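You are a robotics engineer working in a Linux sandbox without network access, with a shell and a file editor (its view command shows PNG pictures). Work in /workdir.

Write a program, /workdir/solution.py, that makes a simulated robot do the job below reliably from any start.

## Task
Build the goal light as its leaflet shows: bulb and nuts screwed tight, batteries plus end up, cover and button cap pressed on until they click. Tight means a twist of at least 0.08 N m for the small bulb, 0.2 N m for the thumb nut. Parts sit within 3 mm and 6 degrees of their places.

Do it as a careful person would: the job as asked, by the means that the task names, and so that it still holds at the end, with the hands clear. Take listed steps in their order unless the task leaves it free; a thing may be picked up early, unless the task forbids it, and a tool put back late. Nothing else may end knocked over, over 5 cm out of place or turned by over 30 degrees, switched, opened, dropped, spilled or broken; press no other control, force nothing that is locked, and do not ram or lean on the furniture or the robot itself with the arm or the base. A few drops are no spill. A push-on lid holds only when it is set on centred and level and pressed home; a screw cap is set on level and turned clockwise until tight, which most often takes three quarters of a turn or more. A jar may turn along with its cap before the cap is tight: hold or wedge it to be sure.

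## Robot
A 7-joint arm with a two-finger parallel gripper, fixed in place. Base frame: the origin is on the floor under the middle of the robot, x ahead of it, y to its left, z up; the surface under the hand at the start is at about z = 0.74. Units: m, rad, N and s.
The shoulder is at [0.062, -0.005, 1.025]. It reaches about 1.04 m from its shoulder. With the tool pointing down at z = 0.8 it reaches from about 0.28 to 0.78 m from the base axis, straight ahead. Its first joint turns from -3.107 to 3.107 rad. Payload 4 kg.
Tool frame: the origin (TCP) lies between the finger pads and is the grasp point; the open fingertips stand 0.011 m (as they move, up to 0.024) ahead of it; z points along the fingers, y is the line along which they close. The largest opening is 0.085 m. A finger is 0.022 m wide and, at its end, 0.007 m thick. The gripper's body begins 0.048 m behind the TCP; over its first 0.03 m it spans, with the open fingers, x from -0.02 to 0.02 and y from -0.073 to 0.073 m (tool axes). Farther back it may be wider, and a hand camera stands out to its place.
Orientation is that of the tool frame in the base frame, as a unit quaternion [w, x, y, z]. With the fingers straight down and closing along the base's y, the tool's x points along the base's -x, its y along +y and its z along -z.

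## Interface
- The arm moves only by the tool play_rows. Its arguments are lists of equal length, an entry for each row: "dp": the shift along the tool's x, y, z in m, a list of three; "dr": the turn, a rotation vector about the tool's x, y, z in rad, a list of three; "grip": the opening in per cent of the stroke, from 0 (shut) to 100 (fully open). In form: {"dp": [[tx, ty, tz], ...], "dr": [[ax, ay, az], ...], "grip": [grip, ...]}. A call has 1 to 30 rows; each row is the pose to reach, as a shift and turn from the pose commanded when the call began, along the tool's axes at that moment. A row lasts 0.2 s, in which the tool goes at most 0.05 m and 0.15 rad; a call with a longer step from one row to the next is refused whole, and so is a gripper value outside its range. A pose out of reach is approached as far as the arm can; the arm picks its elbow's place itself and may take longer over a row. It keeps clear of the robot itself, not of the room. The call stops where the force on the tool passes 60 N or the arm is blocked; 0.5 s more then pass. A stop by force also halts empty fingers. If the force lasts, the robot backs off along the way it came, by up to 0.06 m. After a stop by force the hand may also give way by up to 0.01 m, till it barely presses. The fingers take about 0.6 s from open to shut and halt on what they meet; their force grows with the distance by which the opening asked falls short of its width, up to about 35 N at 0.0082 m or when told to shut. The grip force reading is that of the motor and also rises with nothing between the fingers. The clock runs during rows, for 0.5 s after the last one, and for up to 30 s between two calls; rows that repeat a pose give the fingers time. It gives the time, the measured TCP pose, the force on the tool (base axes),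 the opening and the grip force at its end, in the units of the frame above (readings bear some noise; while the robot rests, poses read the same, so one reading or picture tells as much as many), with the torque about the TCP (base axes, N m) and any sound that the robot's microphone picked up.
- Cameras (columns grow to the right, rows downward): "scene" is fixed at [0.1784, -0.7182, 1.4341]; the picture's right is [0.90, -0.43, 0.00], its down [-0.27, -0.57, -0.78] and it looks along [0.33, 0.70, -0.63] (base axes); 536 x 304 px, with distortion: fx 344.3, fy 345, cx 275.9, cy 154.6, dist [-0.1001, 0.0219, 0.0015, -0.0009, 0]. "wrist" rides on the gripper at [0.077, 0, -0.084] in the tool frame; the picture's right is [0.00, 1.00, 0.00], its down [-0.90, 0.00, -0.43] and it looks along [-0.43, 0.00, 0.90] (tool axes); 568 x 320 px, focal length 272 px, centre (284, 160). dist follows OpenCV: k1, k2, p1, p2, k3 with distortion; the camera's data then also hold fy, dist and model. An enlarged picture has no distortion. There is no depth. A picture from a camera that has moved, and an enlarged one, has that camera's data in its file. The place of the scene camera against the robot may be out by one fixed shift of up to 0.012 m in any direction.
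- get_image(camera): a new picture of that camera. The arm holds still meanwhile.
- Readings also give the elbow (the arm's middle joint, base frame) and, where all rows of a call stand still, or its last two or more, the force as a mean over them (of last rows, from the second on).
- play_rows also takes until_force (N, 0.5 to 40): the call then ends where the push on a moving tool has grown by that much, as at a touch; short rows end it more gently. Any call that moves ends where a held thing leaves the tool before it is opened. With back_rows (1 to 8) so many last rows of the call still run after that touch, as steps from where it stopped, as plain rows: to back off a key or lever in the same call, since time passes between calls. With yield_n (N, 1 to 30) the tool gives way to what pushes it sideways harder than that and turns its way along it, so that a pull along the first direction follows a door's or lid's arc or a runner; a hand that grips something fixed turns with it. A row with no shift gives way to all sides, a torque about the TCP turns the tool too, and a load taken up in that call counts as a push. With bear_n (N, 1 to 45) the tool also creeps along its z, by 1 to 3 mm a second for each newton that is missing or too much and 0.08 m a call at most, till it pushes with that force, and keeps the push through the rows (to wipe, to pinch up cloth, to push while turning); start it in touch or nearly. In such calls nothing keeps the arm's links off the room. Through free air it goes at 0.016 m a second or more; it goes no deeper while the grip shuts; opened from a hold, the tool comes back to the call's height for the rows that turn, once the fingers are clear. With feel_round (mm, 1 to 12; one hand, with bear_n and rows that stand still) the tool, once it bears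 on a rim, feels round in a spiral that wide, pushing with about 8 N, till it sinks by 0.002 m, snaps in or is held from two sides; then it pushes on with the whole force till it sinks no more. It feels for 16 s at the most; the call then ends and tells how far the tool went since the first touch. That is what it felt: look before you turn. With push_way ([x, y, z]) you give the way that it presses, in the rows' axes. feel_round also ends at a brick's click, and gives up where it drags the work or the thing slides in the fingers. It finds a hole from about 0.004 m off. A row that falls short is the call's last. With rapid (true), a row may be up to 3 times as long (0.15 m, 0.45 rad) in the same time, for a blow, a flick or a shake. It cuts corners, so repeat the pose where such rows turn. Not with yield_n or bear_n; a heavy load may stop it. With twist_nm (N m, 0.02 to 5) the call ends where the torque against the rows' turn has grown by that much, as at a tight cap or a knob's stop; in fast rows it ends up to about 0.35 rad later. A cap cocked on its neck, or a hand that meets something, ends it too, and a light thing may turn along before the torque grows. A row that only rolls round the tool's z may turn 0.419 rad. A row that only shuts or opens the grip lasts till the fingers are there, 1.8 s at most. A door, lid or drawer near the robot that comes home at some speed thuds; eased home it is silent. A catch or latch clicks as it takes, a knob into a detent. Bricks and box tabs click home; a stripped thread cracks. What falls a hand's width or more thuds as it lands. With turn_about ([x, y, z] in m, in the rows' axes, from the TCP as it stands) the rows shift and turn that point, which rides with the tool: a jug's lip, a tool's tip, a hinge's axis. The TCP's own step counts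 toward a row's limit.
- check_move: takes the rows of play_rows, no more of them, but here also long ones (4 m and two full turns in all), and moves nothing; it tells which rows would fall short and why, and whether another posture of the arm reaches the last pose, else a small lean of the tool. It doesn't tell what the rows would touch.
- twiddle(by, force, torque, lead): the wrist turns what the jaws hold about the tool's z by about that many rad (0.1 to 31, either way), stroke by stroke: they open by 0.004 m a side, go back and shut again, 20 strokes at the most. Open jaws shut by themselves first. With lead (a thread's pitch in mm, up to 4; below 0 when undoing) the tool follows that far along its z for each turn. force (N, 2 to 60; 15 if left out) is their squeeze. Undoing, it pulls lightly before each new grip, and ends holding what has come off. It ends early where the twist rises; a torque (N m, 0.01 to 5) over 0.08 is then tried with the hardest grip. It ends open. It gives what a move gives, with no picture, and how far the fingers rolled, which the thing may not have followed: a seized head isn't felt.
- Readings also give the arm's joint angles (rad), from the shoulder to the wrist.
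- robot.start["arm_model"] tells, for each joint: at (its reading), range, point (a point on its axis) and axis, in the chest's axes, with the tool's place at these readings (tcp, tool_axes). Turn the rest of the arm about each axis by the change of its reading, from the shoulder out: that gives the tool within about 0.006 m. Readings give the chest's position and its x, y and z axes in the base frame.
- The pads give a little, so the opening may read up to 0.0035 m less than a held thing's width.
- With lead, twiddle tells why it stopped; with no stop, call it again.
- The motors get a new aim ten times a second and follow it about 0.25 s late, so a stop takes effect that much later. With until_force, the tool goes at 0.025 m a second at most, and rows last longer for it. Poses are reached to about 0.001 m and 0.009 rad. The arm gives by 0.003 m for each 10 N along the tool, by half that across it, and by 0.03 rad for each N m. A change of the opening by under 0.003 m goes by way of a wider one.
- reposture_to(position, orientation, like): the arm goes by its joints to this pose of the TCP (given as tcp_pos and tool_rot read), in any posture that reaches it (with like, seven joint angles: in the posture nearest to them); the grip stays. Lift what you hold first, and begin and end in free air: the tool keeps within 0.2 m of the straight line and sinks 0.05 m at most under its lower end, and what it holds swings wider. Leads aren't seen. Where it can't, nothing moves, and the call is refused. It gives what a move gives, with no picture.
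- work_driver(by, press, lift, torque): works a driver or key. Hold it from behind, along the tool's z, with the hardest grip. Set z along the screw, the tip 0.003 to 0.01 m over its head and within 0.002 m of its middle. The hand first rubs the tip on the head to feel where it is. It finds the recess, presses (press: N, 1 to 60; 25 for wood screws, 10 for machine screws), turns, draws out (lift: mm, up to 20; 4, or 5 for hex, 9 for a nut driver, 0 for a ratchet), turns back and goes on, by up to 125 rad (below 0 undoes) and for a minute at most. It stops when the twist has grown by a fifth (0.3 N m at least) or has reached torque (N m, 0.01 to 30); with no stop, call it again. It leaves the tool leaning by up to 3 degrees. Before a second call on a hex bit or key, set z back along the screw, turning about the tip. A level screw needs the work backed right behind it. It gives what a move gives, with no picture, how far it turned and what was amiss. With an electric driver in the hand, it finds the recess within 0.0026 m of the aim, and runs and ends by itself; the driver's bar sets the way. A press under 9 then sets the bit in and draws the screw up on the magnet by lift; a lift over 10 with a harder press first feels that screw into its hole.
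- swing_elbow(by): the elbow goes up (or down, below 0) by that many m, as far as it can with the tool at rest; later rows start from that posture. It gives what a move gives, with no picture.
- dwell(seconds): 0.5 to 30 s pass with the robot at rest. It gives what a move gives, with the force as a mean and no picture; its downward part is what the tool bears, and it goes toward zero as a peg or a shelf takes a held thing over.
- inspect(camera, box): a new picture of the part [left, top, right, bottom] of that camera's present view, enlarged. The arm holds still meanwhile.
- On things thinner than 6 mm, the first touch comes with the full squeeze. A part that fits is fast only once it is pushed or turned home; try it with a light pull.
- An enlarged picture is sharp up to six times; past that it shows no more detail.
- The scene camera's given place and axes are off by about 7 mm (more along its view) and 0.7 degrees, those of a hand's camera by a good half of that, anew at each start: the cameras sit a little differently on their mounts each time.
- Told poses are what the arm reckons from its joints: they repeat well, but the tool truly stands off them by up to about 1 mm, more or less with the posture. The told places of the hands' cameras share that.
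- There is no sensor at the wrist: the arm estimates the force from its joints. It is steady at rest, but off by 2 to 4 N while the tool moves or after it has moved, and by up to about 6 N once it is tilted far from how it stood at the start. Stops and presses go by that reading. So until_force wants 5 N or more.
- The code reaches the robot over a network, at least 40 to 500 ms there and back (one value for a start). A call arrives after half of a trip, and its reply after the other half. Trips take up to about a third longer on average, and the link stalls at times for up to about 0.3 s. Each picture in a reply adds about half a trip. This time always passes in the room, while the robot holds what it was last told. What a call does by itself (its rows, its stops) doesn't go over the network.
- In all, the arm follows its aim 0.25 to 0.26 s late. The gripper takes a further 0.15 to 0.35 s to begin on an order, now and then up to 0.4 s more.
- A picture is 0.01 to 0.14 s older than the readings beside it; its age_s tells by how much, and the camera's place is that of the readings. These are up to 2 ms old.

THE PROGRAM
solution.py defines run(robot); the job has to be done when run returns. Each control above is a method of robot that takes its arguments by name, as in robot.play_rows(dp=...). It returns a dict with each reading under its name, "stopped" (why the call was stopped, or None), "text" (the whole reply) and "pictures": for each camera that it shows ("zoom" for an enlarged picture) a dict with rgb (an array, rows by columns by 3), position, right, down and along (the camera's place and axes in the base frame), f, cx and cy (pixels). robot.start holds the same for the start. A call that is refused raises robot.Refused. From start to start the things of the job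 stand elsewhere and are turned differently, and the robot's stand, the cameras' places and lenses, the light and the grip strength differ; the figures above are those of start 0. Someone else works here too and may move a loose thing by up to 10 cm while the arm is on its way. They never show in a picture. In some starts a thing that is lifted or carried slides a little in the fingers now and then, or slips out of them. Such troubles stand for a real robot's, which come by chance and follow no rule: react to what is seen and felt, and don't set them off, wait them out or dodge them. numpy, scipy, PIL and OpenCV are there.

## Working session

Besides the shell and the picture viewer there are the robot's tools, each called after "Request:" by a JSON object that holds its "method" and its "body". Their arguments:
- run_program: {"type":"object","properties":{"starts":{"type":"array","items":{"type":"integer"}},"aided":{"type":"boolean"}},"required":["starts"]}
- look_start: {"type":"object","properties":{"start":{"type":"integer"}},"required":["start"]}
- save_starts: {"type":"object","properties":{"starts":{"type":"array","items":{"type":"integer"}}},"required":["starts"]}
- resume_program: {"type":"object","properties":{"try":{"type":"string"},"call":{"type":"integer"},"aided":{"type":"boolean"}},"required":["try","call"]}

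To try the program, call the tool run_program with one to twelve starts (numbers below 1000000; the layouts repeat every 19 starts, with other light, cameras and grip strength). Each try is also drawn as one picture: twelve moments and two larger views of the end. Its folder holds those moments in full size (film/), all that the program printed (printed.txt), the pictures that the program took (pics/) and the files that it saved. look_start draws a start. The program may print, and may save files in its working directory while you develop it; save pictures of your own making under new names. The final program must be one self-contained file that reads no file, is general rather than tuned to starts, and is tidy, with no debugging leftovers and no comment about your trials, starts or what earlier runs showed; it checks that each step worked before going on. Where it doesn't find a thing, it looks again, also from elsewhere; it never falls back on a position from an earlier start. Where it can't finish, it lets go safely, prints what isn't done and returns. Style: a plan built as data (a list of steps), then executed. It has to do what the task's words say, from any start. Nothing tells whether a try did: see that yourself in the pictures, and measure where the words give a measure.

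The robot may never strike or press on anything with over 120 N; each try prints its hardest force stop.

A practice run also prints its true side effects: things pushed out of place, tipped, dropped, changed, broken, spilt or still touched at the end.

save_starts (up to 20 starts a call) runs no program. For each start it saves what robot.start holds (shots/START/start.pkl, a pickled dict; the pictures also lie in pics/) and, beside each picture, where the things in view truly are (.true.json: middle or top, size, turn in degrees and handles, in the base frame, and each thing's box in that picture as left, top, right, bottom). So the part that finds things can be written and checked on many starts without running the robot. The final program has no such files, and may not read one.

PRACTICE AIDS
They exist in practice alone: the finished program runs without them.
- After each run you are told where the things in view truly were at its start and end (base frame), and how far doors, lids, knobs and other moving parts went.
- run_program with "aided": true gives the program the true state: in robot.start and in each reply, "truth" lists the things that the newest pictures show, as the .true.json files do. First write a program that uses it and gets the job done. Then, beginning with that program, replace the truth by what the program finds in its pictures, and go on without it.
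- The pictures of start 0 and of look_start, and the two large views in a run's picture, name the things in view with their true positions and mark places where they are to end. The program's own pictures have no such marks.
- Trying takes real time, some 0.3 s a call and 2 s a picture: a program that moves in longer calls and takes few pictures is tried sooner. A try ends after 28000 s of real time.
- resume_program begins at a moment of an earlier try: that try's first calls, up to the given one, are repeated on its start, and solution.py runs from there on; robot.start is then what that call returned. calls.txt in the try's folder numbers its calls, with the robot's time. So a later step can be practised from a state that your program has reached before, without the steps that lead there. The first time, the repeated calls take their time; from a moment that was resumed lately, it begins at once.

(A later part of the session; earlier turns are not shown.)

View /workdir/view/a.png

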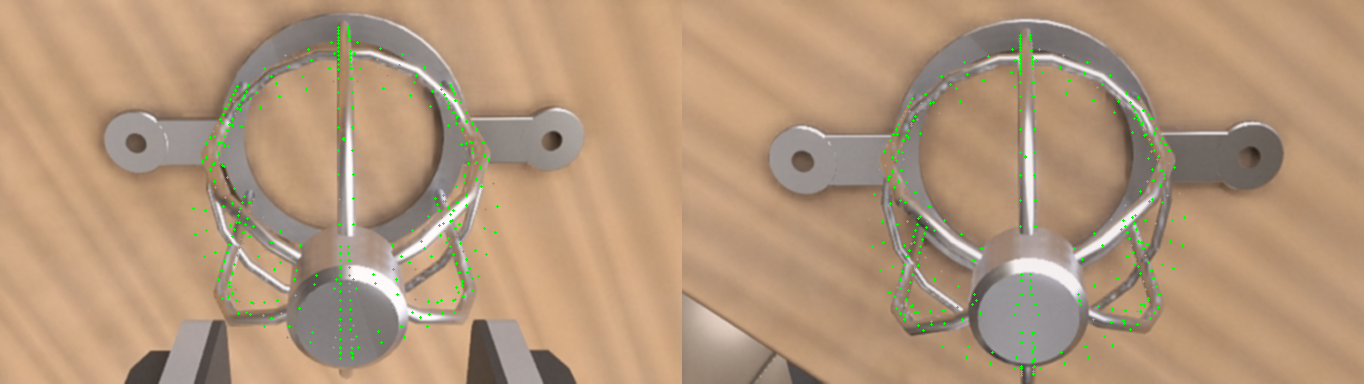

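```bash
cd /workdir; wc -l src/*.py; cat src/a_geometry.py src/b_parts.py
```

```text
  215 src/a_geometry.py
  152 src/b_parts.py
  200 src/c_arm.py
  201 src/d_vision.py
  246 src/e_bench.py
  115 src/f_grasps.py
  356 src/g_builder.py
   41 src/h_plan.py
 1526 total
"""Builds the goal light: bulb, reflector, lens, guard, nuts, batteries, cover, button cap.

Everything is found with the hand camera: colour proposes where a thing may be, and an edge
model of the thing confirms and measures it. Lengths are in millimetres, angles in radians,
and poses are 4 x 4 matrices in the robot's base frame.
"""
from dataclasses import dataclass, replace
from itertools import product
from math import atan2, ceil, pi

import cv2
import numpy as np
from numpy.linalg import inv, norm
from scipy.spatial.transform import Rotation

TABLE = 740.0
UP = np.array([0.0, 0.0, 1.0])
DOWN = np.diag([-1.0, 1.0, -1.0])


class Mishap(Exception):
    """Something went wrong that a fresh look and another attempt may put right."""


# ---------------------------------------------------------------- poses

def turn(*vector):
    return Rotation.from_rotvec(vector).as_matrix()


def rotvec(matrix):
    return Rotation.from_matrix(matrix[:3, :3]).as_rotvec()


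def pose(place=(0, 0, 0), axes=np.eye(3)):
    result = np.eye(4)
    result[:3, :3], result[:3, 3] = axes, place
    return result


def apply(frame, points):
    return np.asarray(points, float) @ frame[:3, :3].T + frame[:3, 3]


def shifted(frame, shift):
    return pose(shift) @ frame


def raised(frame, height):
    return shifted(frame, height * UP)


def turned(frame, rotation, pivot):
    return pose(pivot - rotation @ pivot, rotation) @ frame


def wrap(angle, period=2 * pi):
    return (angle + period / 2) % period - period / 2


def heading(frame):
    return atan2(frame[1, 0], frame[0, 0])


def slant(frame):
    """The angle between a thing's own axis and the vertical."""
    return np.arccos(np.clip(frame[2, 2], -1, 1))


def apart(a, b):
    return norm(a[:2, 3] - b[:2, 3])


def hand_axes(yaw, lean=0.0):
    """Fingers down; yaw pi puts the camera on the +x side, and a lean tips the fingers that way."""
    return turn(0, 0, yaw) @ turn(0, lean, 0) @ DOWN


def split(frame):
    """A hand pose as its tilt (a level rotation vector) and its yaw."""
    axis = np.cross(-UP, frame[:3, 2])
    tilt = axis * atan2(norm(axis), -frame[2, 2]) / max(norm(axis), 1e-9)
    return tilt, heading(turn(*-tilt) @ frame[:3, :3] @ DOWN)


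def ramp(value, low, high):
    return np.clip((value - low) / (high - low), 0, 1)


# ---------------------------------------------------------------- shapes
# An edge is an array with a row for each of its points: the place, then the tangent.

SPACING = 2.5
SKIN = 0.5


def arc(radius, z, at=(0, 0), start=0.0, stop=2 * pi):
    count = max(10, int(radius * (stop - start) / SPACING))
    a = start + (np.arange(count) + 0.5) / count * (stop - start)
    return np.column_stack([at[0] + radius * np.cos(a), at[1] + radius * np.sin(a), z + 0 * a,
                            -np.sin(a), np.cos(a), 0 * a])


def polar(radius, angle, z):
    return radius * np.cos(angle), radius * np.sin(angle), z


def line(start, stop, spacing=SPACING):
    way = np.subtract(stop, start)
    count = max(2, int(norm(way) / spacing))
    places = start + np.outer((np.arange(count) + 0.5) / count, way)
    return np.hstack([places, np.tile(way / norm(way), (count, 1))])


def rectangle(x0, x1, y0, y1, z, spacing=SPACING):
    corners = [(x0, y0, z), (x1, y0, z), (x1, y1, z), (x0, y1, z)]
    return np.vstack([line(corners[i - 1], corners[i], spacing) for i in range(4)])


class Block:
    def __init__(self, x0, x1, y0, y1, z0, z1):
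        self.low, self.high = np.array([x0, y0, z0], float), np.array([x1, y1, z1], float)
        self.corners = np.array(list(product(*zip(self.low, self.high))))

    def holds(self, points):
        return ((points > self.low + SKIN) & (points < self.high - SKIN)).all(-1)

    def distance(self, points):
        """How far points lie outside the block; below zero inside it."""
        out = np.maximum(self.low - points, points - self.high)
        return norm(np.maximum(out, 0), axis=-1) + np.minimum(out.max(-1), 0)

    def edges(self):
        return np.vstack([line(a, b) for a, b in product(self.corners, repeat=2)
                          if (a != b).sum() == 1 and (a <= b).all()])

    def silhouette(self, eye):
        return np.empty((0, 6))


class Lathe:
    """A body of revolution, given by (radius, height) from the bottom up."""

    def __init__(self, *profile, bore=0.0, at=(0, 0), half=False):
        self.r, self.z = np.array([(0, profile[0][1]), *profile, (0, profile[-1][1])], float).T
        self.bore, self.at, self.half = bore, np.array([*at, 0.0]), half
        self.corners = np.vstack([arc(r, z, at)[:, :3] for r, z in profile])

    def holds(self, points):
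        x, y, z = np.moveaxis(points - self.at, -1, 0)
        r = np.hypot(x, y)
        inside = (z > self.z[0] + SKIN) & (z < self.z[-1] - SKIN)
        inside &= r < np.interp(z, self.z[1:-1], self.r[1:-1]) - SKIN
        if self.bore:
            inside &= r > self.bore + SKIN
        return inside & (y > 0) if self.half else inside

    def silhouette(self, eye):
        x, y, z = eye - self.at
        away, bearing = max(np.hypot(x, y), 1e-6), atan2(y, x)
        out, up = np.diff(self.z), -np.diff(self.r)
        offset = out * self.r[:-1] + up * (self.z[:-1] - z)
        edges = [np.empty((0, 6))]
        for i in range(1, len(out)):
            rim = arc(self.r[i], self.z[i])
            towards = rim[:, :2] @ (x, y) / self.r[i]
            faces = out[i - 1:i + 1, None] * towards > offset[i - 1:i + 1, None]
            edges.append(rim[faces[0] != faces[1]])
            if abs(offset[i]) < out[i] * away:
                spread = np.arccos(offset[i] / (out[i] * away))
                for a in (bearing - spread, bearing + spread):
                    edges.append(line(*[polar(self.r[j], a, self.z[j]) for j in (i, i + 1)]))
        edges = np.vstack(edges)
        return (edges[edges[:, 1] > 0] if self.half else edges) + [*self.at, 0, 0, 0]


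class Wires:
    """Thin rods, each through a list of points; they hide next to nothing."""

    def __init__(self, radius, *rods):
        self.radius = radius
        self.middles = np.vstack([line(a, b, 5) for rod in rods for a, b in zip(rod, rod[1:])])
        self.corners = self.middles[:, :3]

    def holds(self, points):
        return np.zeros(points.shape[:-1], bool)

    def silhouette(self, eye):
        aside = np.cross(self.middles[:, 3:], eye - self.corners)
        aside *= self.radius / np.maximum(norm(aside, axis=1, keepdims=True), 1e-6)
        return np.vstack([self.middles + np.hstack([side * aside, 0 * aside]) for side in (-1, 1)])


class Shape:
    """Solids, which hide what is behind them and have a silhouette, and fixed edges."""

    def __init__(self, solids, *edges, wires=()):
        self.solids, self.fixed = solids, np.vstack(edges)
        self.corners = np.vstack([solid.corners for solid in solids])
        self.hull = np.vstack([np.zeros(3), self.corners, *[edge[:, :3] for edge in (*edges, *wires)]])
        self.box = Block(*np.column_stack([self.corners.min(0), self.corners.max(0)]).ravel())
        self.middle = (self.box.low + self.box.high) / 2
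        self.height = self.box.high[2]
        self.radius = norm(self.corners[:, :2], axis=1).max()

    def edges(self, eye):
        return np.vstack([self.fixed] + [solid.silhouette(eye) for solid in self.solids])

    def holds(self, points):
        inside = self.box.holds(points)
        near = points[inside]
        inside[inside] = np.any([solid.holds(near) for solid in self.solids], 0)
        return inside


# ---------------------------------------------------------------- the kit
# A part's origin is the middle of its underside; the base's lies on the table under the socket.

STUDS = ((0, 70), (0, -70))
CELLS = ((30, -125.5), (30, -158.5))
HOLDER = (30, -142)
BUTTON = (-32, -142)
PLATE = 28.0

BASE_SHAPE = Shape(
    [Block(-60, 60, -185, 90, 0, PLATE - 2.5), Block(-58, 58, -183, 88, 0, PLATE),
     Block(10.25, 49.75, -176.75, -107.25, PLATE, 58),
     Lathe((15.5, PLATE), (15.5, 44)), Lathe((32.6, PLATE), (32.6, 35), bore=29.8),
     Lathe((12, PLATE), (12, 32), at=BUTTON), Lathe((5, 32), (5, 40.5), at=BUTTON),
     *[Lathe((3, PLATE), (3, 38.5), (2, 39.5), at=at) for at in STUDS]],
    rectangle(-60, 60, -185, 90, PLATE - 2.5, 7), rectangle(10.25, 49.75, -176.75, -107.25, 58),
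    arc(15.5, 44), arc(12, 32, BUTTON), *[arc(14.3, 58, at) for at in CELLS],
    wires=[line((x, -185, PLATE), (x, 90, PLATE), 7) for x in np.linspace(-58, 58, 18)])

BULB_SHAPE = Shape([Lathe((6.7, 0), (6.7, 10.5), (14, 27.7), (14, 39.8), (9, 47.7))], arc(9, 47.7))

REFLECTOR_SHAPE = Shape(
    [Lathe((23.5, 0), (23.5, 12), bore=15.9), Lathe((23.5, 12), (23.5, 56), bore=21.4, half=True)],
    arc(15.9, 12), arc(23.5, 12), arc(23.5, 56, stop=pi), arc(21.4, 56, stop=pi),
    *[line((x, 0, 12), (x, 0, 56)) for x in (-23.5, -21.4, 21.4, 23.5)])

LENS_SHAPE = Shape(
    [Lathe((29, 0), *[(29 * np.cos(a), 69 + 23.4 * np.sin(a)) for a in np.linspace(0, 1.45, 8)])],
    arc(29, 0))

GUARD_SHAPE = Shape(
    [Lathe((42, 0), (42, 3.5), bore=33.6), Lathe((12, 96), (12, 115), (10, 117)),
     *[Lathe((11, 0), (11, 3.5), at=(x, 0)) for x in (-70, 70)],
     Block(-70, -38, -8, 8, 0, 3.5), Block(38, 70, -8, 8, 0, 3.5)],
    arc(33.6, 3.5), *[arc(3.4, 3.5, (x, 0)) for x in (-70, 70)],
    *[line((42 * s, y, 3.5), (62 * s, y, 3.5)) for s in (-1, 1) for y in (-8, 8)],
    wires=(arc(39, 35), arc(39, 68), arc(28, 90)))

NUT_SHAPE = Shape([Lathe((9, 0), (9, 4.2), (12.65, 4.2), (12.65, 14.6), (12.25, 15))],
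                  arc(3.2, 15), arc(12.45, 14.8))

BATTERY_SHAPE = Shape([Lathe((13.1, 1), (13.1, 47), (12.7, 48)), Lathe((3.4, 48), (3.4, 50))],
                      arc(12.9, 47.5), arc(13.1, 34.1))

COVER_BLOCK = Block(-38.45, 38.45, -23.25, 23.25, 0, 37)
COVER_SHAPE = Shape([COVER_BLOCK], COVER_BLOCK.edges())

CAP_SHAPE = Shape([Lathe((20, 1), (20, 10.1), (18, 15.7))], arc(18, 15.7), arc(20, 10.1))

REST_SHAPE = Shape([Block(-25, 25, -25, 25, 0, 18)], rectangle(-25, 25, -25, 25, 18), arc(7.5, 18))


@dataclass(frozen=True)
class Grip:
    width: float             # between the fingers
    tips: float              # height of the fingertips above the part's underside
    yaw: float = 0.0         # of the hand against the part
    squeeze: float = 12.0    # how far the fingers are told to close past the width


@dataclass(frozen=True, eq=False)
class Kind:
    name: str
    shape: Shape
    colour: str
    painted: tuple           # (radius, height) of rings on its surface that have this colour
    cues: tuple = ()         # (colour, height, inner radius, outer radius, weight) seen from above
    grips: tuple = ()        # the first suits its seat; any other serves to carry it
    falls: tuple = ()        # (slant, spin about its own axis) of the ways it lies once toppled
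    count: int = 1
    period: float = 0.0      # the turn after which it looks the same; 0 for a round thing


BASE = Kind("base", BASE_SHAPE, "purple", ((50, PLATE),), period=2 * pi)
BULB = Kind("bulb", BULB_SHAPE, "pale", ((6, 48), (11.5, 44)),
            cues=(("pale", 38, 0, 11, 1), ("foreign", 38, 24, 30, -1)),
            grips=(Grip(28, 22, squeeze=6),), falls=((1.31, 0),))
REFLECTOR = Kind("reflector", REFLECTOR_SHAPE, "pale", ((18.5, 12),), period=2 * pi,
                 cues=(("pale", 12, 16, 23, 1), ("pale", 56, 20, 25, 0.6), ("foreign", 12, 40, 48, -1.4)),
                 grips=(Grip(47, 10, 1.5 * pi), *[Grip(47, 2, k * pi / 4) for k in range(8)]),
                 falls=((pi / 2, -pi / 2),))
LENS = Kind("lens", LENS_SHAPE, "red", ((29, 25), (29, 55), (20, 86)),
            cues=(("red", 60, 0, 24, 1), ("red", 60, 55, 65, -1)),
            grips=(Grip(58, 32),), falls=((pi / 2, 0),))
GUARD = Kind("guard", GUARD_SHAPE, "pale", ((38, 3.5),), period=pi,
             cues=(("pale", 3, 35, 41, 1.3), ("foreign", 3, 50, 58, -1)),
             grips=(Grip(24, 103, pi / 2), *[Grip(24, 103, k * pi / 4) for k in (0, 1, 3)]),
             falls=tuple((1.61, pi / 2 + spin) for spin in (-0.9, -0.45, 0, 0.45, 0.9)))
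NUT = Kind("thumb nut", NUT_SHAPE, "yellow", ((8, 15), (12.7, 9)), count=2,
           cues=(("yellow", 14, 4, 11, 0.5), ("foreign", 14, 4, 11, 0.5), ("foreign", 14, 17, 22, -1)),
           grips=(Grip(25.3, 3),), falls=((pi / 2, 0),))
BATTERY = Kind("battery", BATTERY_SHAPE, "blue", ((13.1, 8), (13.1, 20), (13.1, 31.5)), count=2,
               cues=(("grey", 48, 0, 10, 1), ("foreign", 48, 26, 32, -1)),
               grips=(Grip(26.2, 33),), falls=((pi / 2, 0),))
COVER = Kind("battery cover", COVER_SHAPE, "black", ((10, 37), (20, 37)), period=pi,
             cues=(("black", 37, 0, 22, 1), ("black", 37, 50, 58, -1)),
             grips=(Grip(46.5, 14), Grip(76.9, 14, pi / 2)), falls=((pi / 2, 0), (pi / 2, pi / 2)))
CAP = Kind("button cap", CAP_SHAPE, "yellow", ((14, 16), (20, 6)),
           cues=(("yellow", 15, 0, 17, 0.6), ("foreign", 15, 0, 17, 0.4), ("foreign", 15, 26, 32, -1)),
           grips=(Grip(40, 4),), falls=((pi / 2, 0),))
REST = Kind("bulb rest", REST_SHAPE, "bright", ((17, 18),), period=pi / 2,
            cues=(("bright", 18, 11, 23, 1), ("grey", 18, 11, 23, -1), ("bright", 18, 38, 44, -1)))
LOOSE_KINDS = (REST, LENS, COVER, CAP, GUARD, REFLECTOR, NUT, BATTERY, BULB)


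@dataclass(eq=False)
class Thing:
    kind: Kind
    pose: np.ndarray
    parts: tuple = ()        # things fitted to it, in its frame
    merit: float = np.inf    # how well the pictures bore it out when it was found

    @property
    def shape(self):
        return self.kind.shape

    @property
    def middle(self):
        return apply(self.pose, self.shape.middle)

    @property
    def corners(self):
        return apply(self.pose, self.shape.corners)

    @property
    def hull(self):
        return apply(self.pose, np.vstack([self.shape.hull, *[part.hull for part in self.parts]]))

    @property
    def floor(self):
        return self.hull[:, 2].min()

    def edges(self, eye):
        local = apply(inv(self.pose), eye)
        edges = np.vstack([body.edges(local) for body in (self.shape, *self.parts)])
        return np.hstack([apply(self.pose, edges[:, :3]), edges[:, 3:] @ self.pose[:3, :3].T])

    def holds(self, points):
        local = apply(inv(self.pose), points)
        return np.any([body.holds(local) for body in (self.shape, *self.parts)], 0)

    def distance(self, points):
        return self.shape.box.distance(apply(inv(self.pose), points))

    def overlaps(self, other):
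        return other.holds(0.85 * self.hull + 0.15 * self.middle).mean() > 0.03

    def at(self, frame):
        return replace(self, pose=frame)

    def carried(self, frame):
        return self.at(frame @ self.pose)
```

```bash
cd /workdir; cat src/c_arm.py src/d_vision.py
```

```text
# ---------------------------------------------------------------- the arm

SHOULDER = np.array([60.0, 0.0, 1025.0])
UPPER_ARM, FOREARM, WRIST = 421.0, 314.0, 309.5
STROKE = 85.2
PINCH = 8.0    # how far behind the fingertips the middle of a grip lies
CAMERA = pose((76.9, 0, -84.6), np.array([[0, 1, 0], [-0.9022, 0, -0.4313], [-0.4313, 0, 0.9022]]).T)
FRAME = np.array([568, 320])
FOCAL = 272.0


def fingertip(opening):
    """How far the fingertips stand ahead of the tool's origin."""
    return np.interp(opening, (0, 28, 47, 58, 68, 85), (23.8, 23.7, 21.4, 19.4, 16.6, 10.8))


def fingers(opening, back):
    """Both fingers with their links as blocks in the tool frame, cut off at the depth `back`."""
    inner, tip = opening / 2, fingertip(opening)
    sections = ((11, inner, inner + 8, tip), (13, inner, inner + 14, tip - 17),
                (19.5, inner, min(inner + 33, 73), tip - 40))
    return [Block(-x, x, *sorted((side * y0, side * y1)), back, z)
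            for x, y0, y1, z in sections for side in (-1, 1)]


def hand(opening):
    """The whole hand as blocks in the tool frame, drawn out backwards along its approach."""
    housing = ((20, 20, 66, -48), (38, 38, 66, -72), (56, 0, 15, -78), (-58, 98, 15, -68),
               (46, 86, 48, -118))
    return fingers(opening, -300) + [Block(-a, b, -y, y, -300, z) for a, b, y, z in housing]


def azimuth(frame):
    return atan2(frame[1, 3] - SHOULDER[1], frame[0, 3] - SHOULDER[0])


def roll(frame):
    """About what the last joint reads at this hand pose."""
    return wrap(split(frame)[1] - azimuth(frame) - pi)


def overreach(frame):
    """By how much the wrist would have to lie beyond a comfortably stretched arm."""
    return norm(apply(frame, (0, 0, -WRIST)) - SHOULDER) - 718


def reachable(frame):
    wrist = apply(frame, (0, 0, -WRIST)) - SHOULDER
    span = norm(wrist)
    if overreach(frame) > 0 or span < 290 or abs(roll(frame)) > 2.8:
        return False
    along = wrist / span
    above = UP - along * along[2]
    foot = (span ** 2 + UPPER_ARM ** 2 - FOREARM ** 2) / (2 * span)
    elbow = foot * along + np.sqrt(UPPER_ARM ** 2 - foot ** 2) * above / norm(above)
    return (wrist - elbow) @ frame[:3, 2] / FOREARM > np.cos(1.98)


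def within_reach(frame):
    """The same pose, with the fingers tipped away from the robot as far as need be."""
    tip = turn(0.015 * np.sin(azimuth(frame)), -0.015 * np.cos(azimuth(frame)), 0)
    for _ in range(60):
        if overreach(frame) > 0:
            frame = turned(frame, tip, frame[:3, 3])
    return frame


def backed(frame, height):
    """The pose drawn back along the fingers till it is this much higher."""
    return frame @ pose((0, 0, height / frame[2, 2]))


def clearance(frames, opening, points, load=None):
    """How near the hand and its load come to the points, at any of these poses."""
    least, blocks = 40.0, hand(opening)
    for frame in frames:
        local = apply(inv(frame), points[norm(points[:, :2] - frame[:2, 3], axis=1) < 230])
        least = min(body.distance(local).min(initial=least) for body in blocks + [load] * bool(load))
    return least


def lowest(frame, blocks, floor=TABLE):
    """How far the lowest corner of these blocks of the hand is above the floor."""
    return apply(frame, np.vstack([block.corners for block in blocks]))[:, 2].min() - floor


def path(start, goal, pace):
    """Poses from start to goal, at most `pace` apart, that turn the way the last joint allows."""
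    tilts = split(start)[0], split(goal)[0]
    yaws = [azimuth(frame) + pi + roll(frame) for frame in (start, goal)]
    if abs(wrap(yaws[1] - yaws[0])) < 0.2 < abs(yaws[1] - yaws[0]):
        yaws[1] = yaws[0] + wrap(yaws[1] - yaws[0])
    angle = np.hypot(yaws[1] - yaws[0], norm(tilts[1] - tilts[0]))
    count = max(1, ceil(norm(goal[:3, 3] - start[:3, 3]) / pace), ceil(angle / 0.135))
    return [pose((1 - s) * start[:3, 3] + s * goal[:3, 3],
                 turn(*((1 - s) * tilts[0] + s * tilts[1])) @ hand_axes((1 - s) * yaws[0] + s * yaws[1]))
            for s in np.arange(1, count + 1) / count]


class Arm:
    """Moves by poses in the base frame and keeps track of the pose last commanded."""

    def __init__(self, robot):
        self.robot = robot
        self.sounds = []
        self.read(robot.start)
        self.aim, self.grip = self.pose, self.opening

    def read(self, reply):
        w, x, y, z = reply["tool_rot"]
        self.pose = pose(1000 * np.array(reply["tcp_pos"]), Rotation.from_quat((x, y, z, w)).as_matrix())
        self.opening = 1000 * reply["opening"]
        self.joints, self.force = reply["joint angles"], norm(reply["force"])
        self.sounds += [row for row in reply["text"].splitlines() if row.startswith("heard")]
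        return reply["stopped"] or ""

    def heard(self, sound):
        return any(sound in row for row in self.sounds)

    def play(self, poses, grips=None, **options):
        """Runs the poses as rows and returns why they stopped, if they did."""
        grips = grips or [self.grip] * len(poses)
        for first in range(0, len(poses), 30):
            rows = [inv(self.aim) @ frame for frame in poses[first:first + 30]]
            openings = np.clip(grips[first:first + 30], 0, STROKE)
            stopped = self.read(self.robot.play_rows(
                dp=[(row[:3, 3] / 1000).tolist() for row in rows],
                dr=[rotvec(row).tolist() for row in rows],
                grip=(100 * (openings / STROKE)).tolist(), **options))
            start, self.aim, self.grip = self.aim, self.aim @ rows[-1], openings[-1]
            if "on the row's line" in stopped:
                way = self.aim[:3, 3] - start[:3, 3]
                self.aim = shifted(self.aim, way * (way @ (self.pose - self.aim)[:3, 3]) / (way @ way))
            elif stopped:
                self.aim = self.pose
            if stopped:
                return stopped
        return ""

    def move(self, *goals, pace=42.0, grip=None):
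        """A move through free air, with a short halt at each goal."""
        poses = [self.aim]
        for goal in goals:
            poses += path(poses[-1], goal, pace) + [goal]
        stopped = self.play(poses[1:], None if grip is None else [grip] * (len(poses) - 1))
        if not stopped and norm((self.pose - self.aim)[:3, 3]) > 2.5:
            stopped = self.play([self.aim] * 4)
        error, pressing = inv(self.aim) @ self.pose, self.force > 8
        if stopped or norm(error[:3, 3]) > (4 if pressing else 9):
            if not pressing:
                self.aim = self.pose
            raise Mishap(f"a move was cut short ({stopped or 'fell short'})")
        self.aim = self.aim @ pose(0.4 * error[:3, 3], turn(*0.4 * rotvec(error)))

    def settle(self, goal, point):
        """Feels its way to the goal, and corrects till this point of the tool is right over its place."""
        if self.touch(goal, force=10, pace=5):
            raise Mishap("something is in the way")
        for _ in range(4):
            self.move(goal, pace=15)
            if norm((apply(goal, point) - apply(self.pose, point))[:2]) < 0.3:
                return

    def touch(self, goal, force=6.0, pace=1.5):
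        """A slow straight move that ends at a touch; returns whether there was one."""
        stopped = self.play(path(self.aim, goal, pace), until_force=force)
        if stopped and "force" not in stopped:
            raise Mishap(f"a move was cut short ({stopped})")
        return bool(stopped)

        self.play([self.aim], [opening])

    def twiddle(self, **options):
        stopped = self.read(self.robot.twiddle(**options))
        self.aim, self.grip = self.pose, self.opening
        return stopped

    def raise_elbow(self):
        """Brings the elbow back over the arm once it has wandered off to one side."""
        if abs(self.joints[2]) > 0.6:
            before = self.joints[2]  #D
            self.read(self.robot.swing_elbow(by=0.2))
            note("   elbow", before, self.joints[2], (self.pose - self.aim)[:3, 3])  #D

    def reposture(self, goal):
        """Goes to the goal and, if the arm finds a way, brings the elbow straight above the arm."""
        x, y, z, w = Rotation.from_matrix(goal[:3, :3]).as_quat()
        for last_try in (False, True):
            try:
                self.read(self.robot.reposture_to(
                    position=(goal[:3, 3] / 1000).tolist(), orientation=[w, x, y, z],
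                    like=[azimuth(goal), 0.4, 0, 1.4, 0, 1.3, roll(goal)]))
                self.aim = goal if norm((goal - self.pose)[:3, 3]) < 3 else self.pose
                return
            except self.robot.Refused:
                if not last_try:
                    self.play([self.aim @ pose(axes=turn(0, 0, angle))
                               for angle in np.linspace(0, self.joints[6], 9)[1:]])
                    self.move(goal)
# ---------------------------------------------------------------- pictures

class Camera:
    """The hand camera, with the error of its mount and the table's colour as it sees it."""

    def __init__(self, arm):
        self.arm = arm
        self.mount = np.eye(4)
        self.wood = None

    def look(self, points=None):
        """A picture, enlarged round the points if there are any."""
        if points is None:
            picture = self.arm.robot.get_image(camera="wrist")["pictures"]["wrist"]
        else:
            local = apply(inv(self.arm.pose @ CAMERA), points)
            pixels = FRAME / 2 + FOCAL * local[:, :2] / np.maximum(local[:, 2:], 20)
            low, high = np.clip([pixels.min(0) - 6, pixels.max(0) + 6], 0, FRAME)
            half = FRAME / 2 * np.clip(((high - low) / FRAME).max(), 0.2, 1)
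            middle = np.clip((low + high) / 2, half, FRAME - half)
            box = np.rint([*(middle - half), *(middle + half)]).astype(int).tolist()
            picture = self.arm.robot.inspect(camera="wrist", box=box)["pictures"]["zoom"]
        return View(self, picture, self.arm.pose, self.arm.opening)


class View:
    def __init__(self, camera, picture, tool, opening):
        self.camera, self.tool, self.opening = camera, tool, opening
        self.focal, self.centre = picture["f"], np.array([picture["cx"], picture["cy"]]) - 0.5
        self.image = cv2.GaussianBlur(picture["rgb"].astype(np.float32), (0, 0), 0.8)
        self.hide_fingers()

    def hide_fingers(self):
        self.fields, self.shares = {}, None
        self.clear = np.ones(self.image.shape[:2], np.float32)
        for block in fingers(self.opening, -52):
            self.hide(apply(self.tool, block.corners), 1.0)

    @property
    def pose(self):
        return self.tool @ CAMERA @ self.camera.mount

    def project(self, points):
        local = apply(inv(self.pose), points)
        return self.centre + self.focal * local[..., :2] / np.maximum(local[..., 2:], 5)

    def scale(self, point):
        """Pixels to the millimetre at this point."""
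        return self.focal / max(apply(inv(self.pose), point)[2], 30)

    def hide(self, points, margin):
        """Leaves out the part of the picture that these points enclose."""
        hull = cv2.convexHull(np.rint(self.project(points)).astype(np.int32))
        cv2.fillConvexPoly(self.clear, hull, 0)
        cv2.polylines(self.clear, [hull], True, 0, 1 + int(2 * margin * self.scale(points.mean(0))))

    def sample(self, layer, pixels):
        pixels = pixels.astype(np.float32).reshape(-1, pixels.shape[-2], 2)
        return cv2.remap(layer, pixels, None, cv2.INTER_LINEAR)

    def shows(self, points):
        return self.sample(self.clear, self.project(np.atleast_2d(points)))[0] > 0.99

    def in_sight(self, points, bodies):
        seen = self.shows(points)
        rays = self.pose[:3, 3] - points[seen]
        rays /= norm(rays, axis=1, keepdims=True)
        trail = points[seen, None] + rays[:, None] * np.r_[0:30:1.5, 30:130:3][:, None]
        seen[seen] = ~np.any([body.holds(trail).any(1) for body in bodies], 0)
        return seen

    def contour(self, thing, others=()):
        """The points of a thing's edges that are in sight, their pixels and their normals there."""
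        points, tangents = np.hsplit(thing.edges(self.pose[:3, 3]), 2)
        seen = self.in_sight(points, (thing, *others))
        pixels = self.project(points[seen])
        along = self.project(points[seen] + 0.1 * tangents[seen]) - pixels
        normals = along[:, ::-1] * (-1, 1) / np.maximum(norm(along, axis=1, keepdims=True), 1e-9)
        return points[seen], pixels, normals

    def field(self, blur):
        """At each pixel the doubled direction of the edge there, of length 1 where it is clear."""
        blur = max(0.5, round(2 * blur) / 2)
        if blur not in self.fields:
            image = cv2.GaussianBlur(self.image, (0, 0), blur)
            gain = 2.5 * np.hypot(blur, 1.2) / 8 / (image.mean(2, keepdims=True) + 25)
            dx, dy = (gain * cv2.Sobel(image, -1, *order) for order in ((1, 0), (0, 1)))
            xx, yy, xy = (dx * dx).sum(2), (dy * dy).sum(2), (dx * dy).sum(2)
            field = np.dstack([xx - yy, 2 * xy]) / (xx + yy + 0.1 ** 2)[..., None]
            self.fields[blur] = (field * self.clear[..., None]).astype(np.float32)
        return self.fields[blur]

    def edge_offsets(self, pixels, normals, window):
        """How far along its normal the nearest strong edge lies from each pixel, and if one does."""
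        steps = np.arange(-window - 1, window + 1.1, 0.5)
        across = pixels[:, None] + steps[:, None] * normals[:, None]
        tangents = normals[:, None, ::-1] * (-1, 1)
        profile = sum(self.sample(self.image, across + s * tangents) for s in (-1.5, 0, 1.5)) / 3
        slope = norm(profile[:, 2:] - profile[:, :-2], axis=2)
        before, here, after, steps = slope[:, :-2], slope[:, 1:-1], slope[:, 2:], steps[2:-2]
        merit = here * ((here > before) & (here >= after)) * np.exp(-0.85 * (steps / window) ** 2)
        best = np.arange(len(pixels)), merit.argmax(1)
        bend = np.minimum(before[best] - 2 * here[best] + after[best], -1e-6)
        offsets = steps[best[1]] + np.clip(0.25 * (before[best] - after[best]) / bend, -0.5, 0.5)
        found = merit[best] > 1 + 0.012 * profile.mean((1, 2))
        return offsets, found & (self.sample(self.clear, pixels + offsets[:, None] * normals)[0] > 0.99)

    def chroma(self):
        level = np.log(self.image + 4)
        return level[..., :2] - level[..., 1:], level.mean(2)

    def colour(self, name):
        """How much each pixel is of this colour, from 0 to 1."""
        if self.shares is None:
            chroma, level = self.chroma()
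            warm, gold = np.moveaxis(chroma, 2, 0)
            odd = ramp(norm(chroma - self.camera.wood, axis=2), 0.11, 0.22)
            table, weight = (cv2.blur((1.001 - odd) * layer, (121, 121)) for layer in (level, 1))
            light = level - table / weight
            grey, bright = ramp(norm(chroma, axis=2), 0.3, 0.15), ramp(light, 0.2, 0.35)
            self.shares = dict(
                foreign=np.maximum(odd, bright), bright=bright, grey=grey,
                pale=grey * ramp(light, -0.6, -0.3), black=grey * ramp(light, -0.1, -0.3),
                red=ramp(warm, 0.6, 1.0), blue=ramp(warm + gold, -0.12, -0.35),
                yellow=ramp(gold, 0.42, 0.65) * (warm < 0.6),
                purple=ramp(gold, -0.15, -0.3) * ramp(warm, 0.1, 0.2))
        return self.shares[name].astype(np.float32)


def support(views, thing, others=(), grain=0.4, shifts=np.zeros((1, 3))):
    """For each shift of the thing, the share of its contour that the pictures bear out."""
    total, count = np.zeros(len(shifts)), 12
    for view in views:
        points, _, normals = view.contour(thing, others)
        if len(points):
            x, y = normals.T
            field = view.field(grain * view.scale(thing.middle))
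            found = view.sample(field, view.project(points + shifts[:, None]))
            total += found[..., 0] @ (x * x - y * y) + found[..., 1] @ (2 * x * y)
            count += len(points)
    return total / count


def tint(views, thing, others=()):
    """How much of a thing's surface has the colour that it should have, in the best view."""
    points = apply(thing.pose, np.vstack([arc(*ring)[:, :3] for ring in thing.kind.painted]))
    best = 0.0
    for view in views:
        seen = points[view.in_sight(points, (thing, *others))]
        if len(seen):
            shares = view.sample(view.colour(thing.kind.colour), view.project(seen))
            best = max(best, shares.sum() / (len(seen) + 4))
    return best


def search(views, thing, poses, span, others=(), axes=np.eye(3)[:, :2], step=2.0):
    """The thing at the best of these poses, each shifted on a grid along these axes."""
    ticks = np.arange(-span, span + 0.1, step)
    shifts = np.array(list(product(ticks, repeat=axes.shape[1]))) @ axes.T
    scores = np.array([support(views, thing.at(frame), others, step / 2, shifts) for frame in poses])
    which, shift = np.unravel_index(scores.argmax(), scores.shape)
    return thing.at(shifted(poses[which], shifts[shift]))


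def fit(views, thing, freedom, others=(), axes=np.eye(3), reach=2.5, mount=(0,) * 6):
    """Moves the thing till its edges meet those in the pictures, and returns their support.

    `freedom` is how far it may be expected to lie off along and about the axes; `mount` is the
    same for the camera on the hand, which is then corrected as well.
    """
    spread, total = np.array([*freedom, *mount], float), np.zeros(12)
    for window in (reach, reach * 0.6, reach * 0.4, 0.8, 0.6, 0.5):
        rows, offsets, limits = [], [], []
        for view in views:
            points, pixels, normals = view.contour(thing, others)
            if len(points) == 0:
                continue
            width = max(1.5, window * view.scale(thing.middle))
            offset, found = view.edge_offsets(pixels, normals, width)
            local = apply(inv(view.pose), points)
            depthwise = -(normals * (pixels - view.centre)).sum(1)
            pull = np.column_stack([view.focal * normals, depthwise]) / local[:, 2:]
            push = pull @ view.pose[:3, :3].T
            rows.append(np.hstack([push @ axes, np.cross(points - thing.middle, push) @ axes,
                                   -pull, -np.cross(local, pull)])[found])
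            offsets.append(offset[found])
            limits.append(np.full(found.sum(), max(0.5, width / 3)))
        if not rows:
            return 0.0
        rows, offsets, limits = np.vstack(rows) * spread, np.hstack(offsets), np.hstack(limits)
        change = np.zeros(12)
        for _ in range(6):
            weighted = rows.T / (1 + ((offsets - rows @ change) / limits) ** 2) / 4
            change = np.linalg.solve(weighted @ rows + np.eye(12), weighted @ offsets - total)
        total += change
        shift, swing, mount_shift, mount_swing = (change * spread).reshape(4, 3)
        thing.pose = shifted(turned(thing.pose, turn(*axes @ swing), thing.middle), axes @ shift)
        views[0].camera.mount = views[0].camera.mount @ pose(mount_shift, turn(*mount_swing))
    return support(views, thing, others)[0]
```

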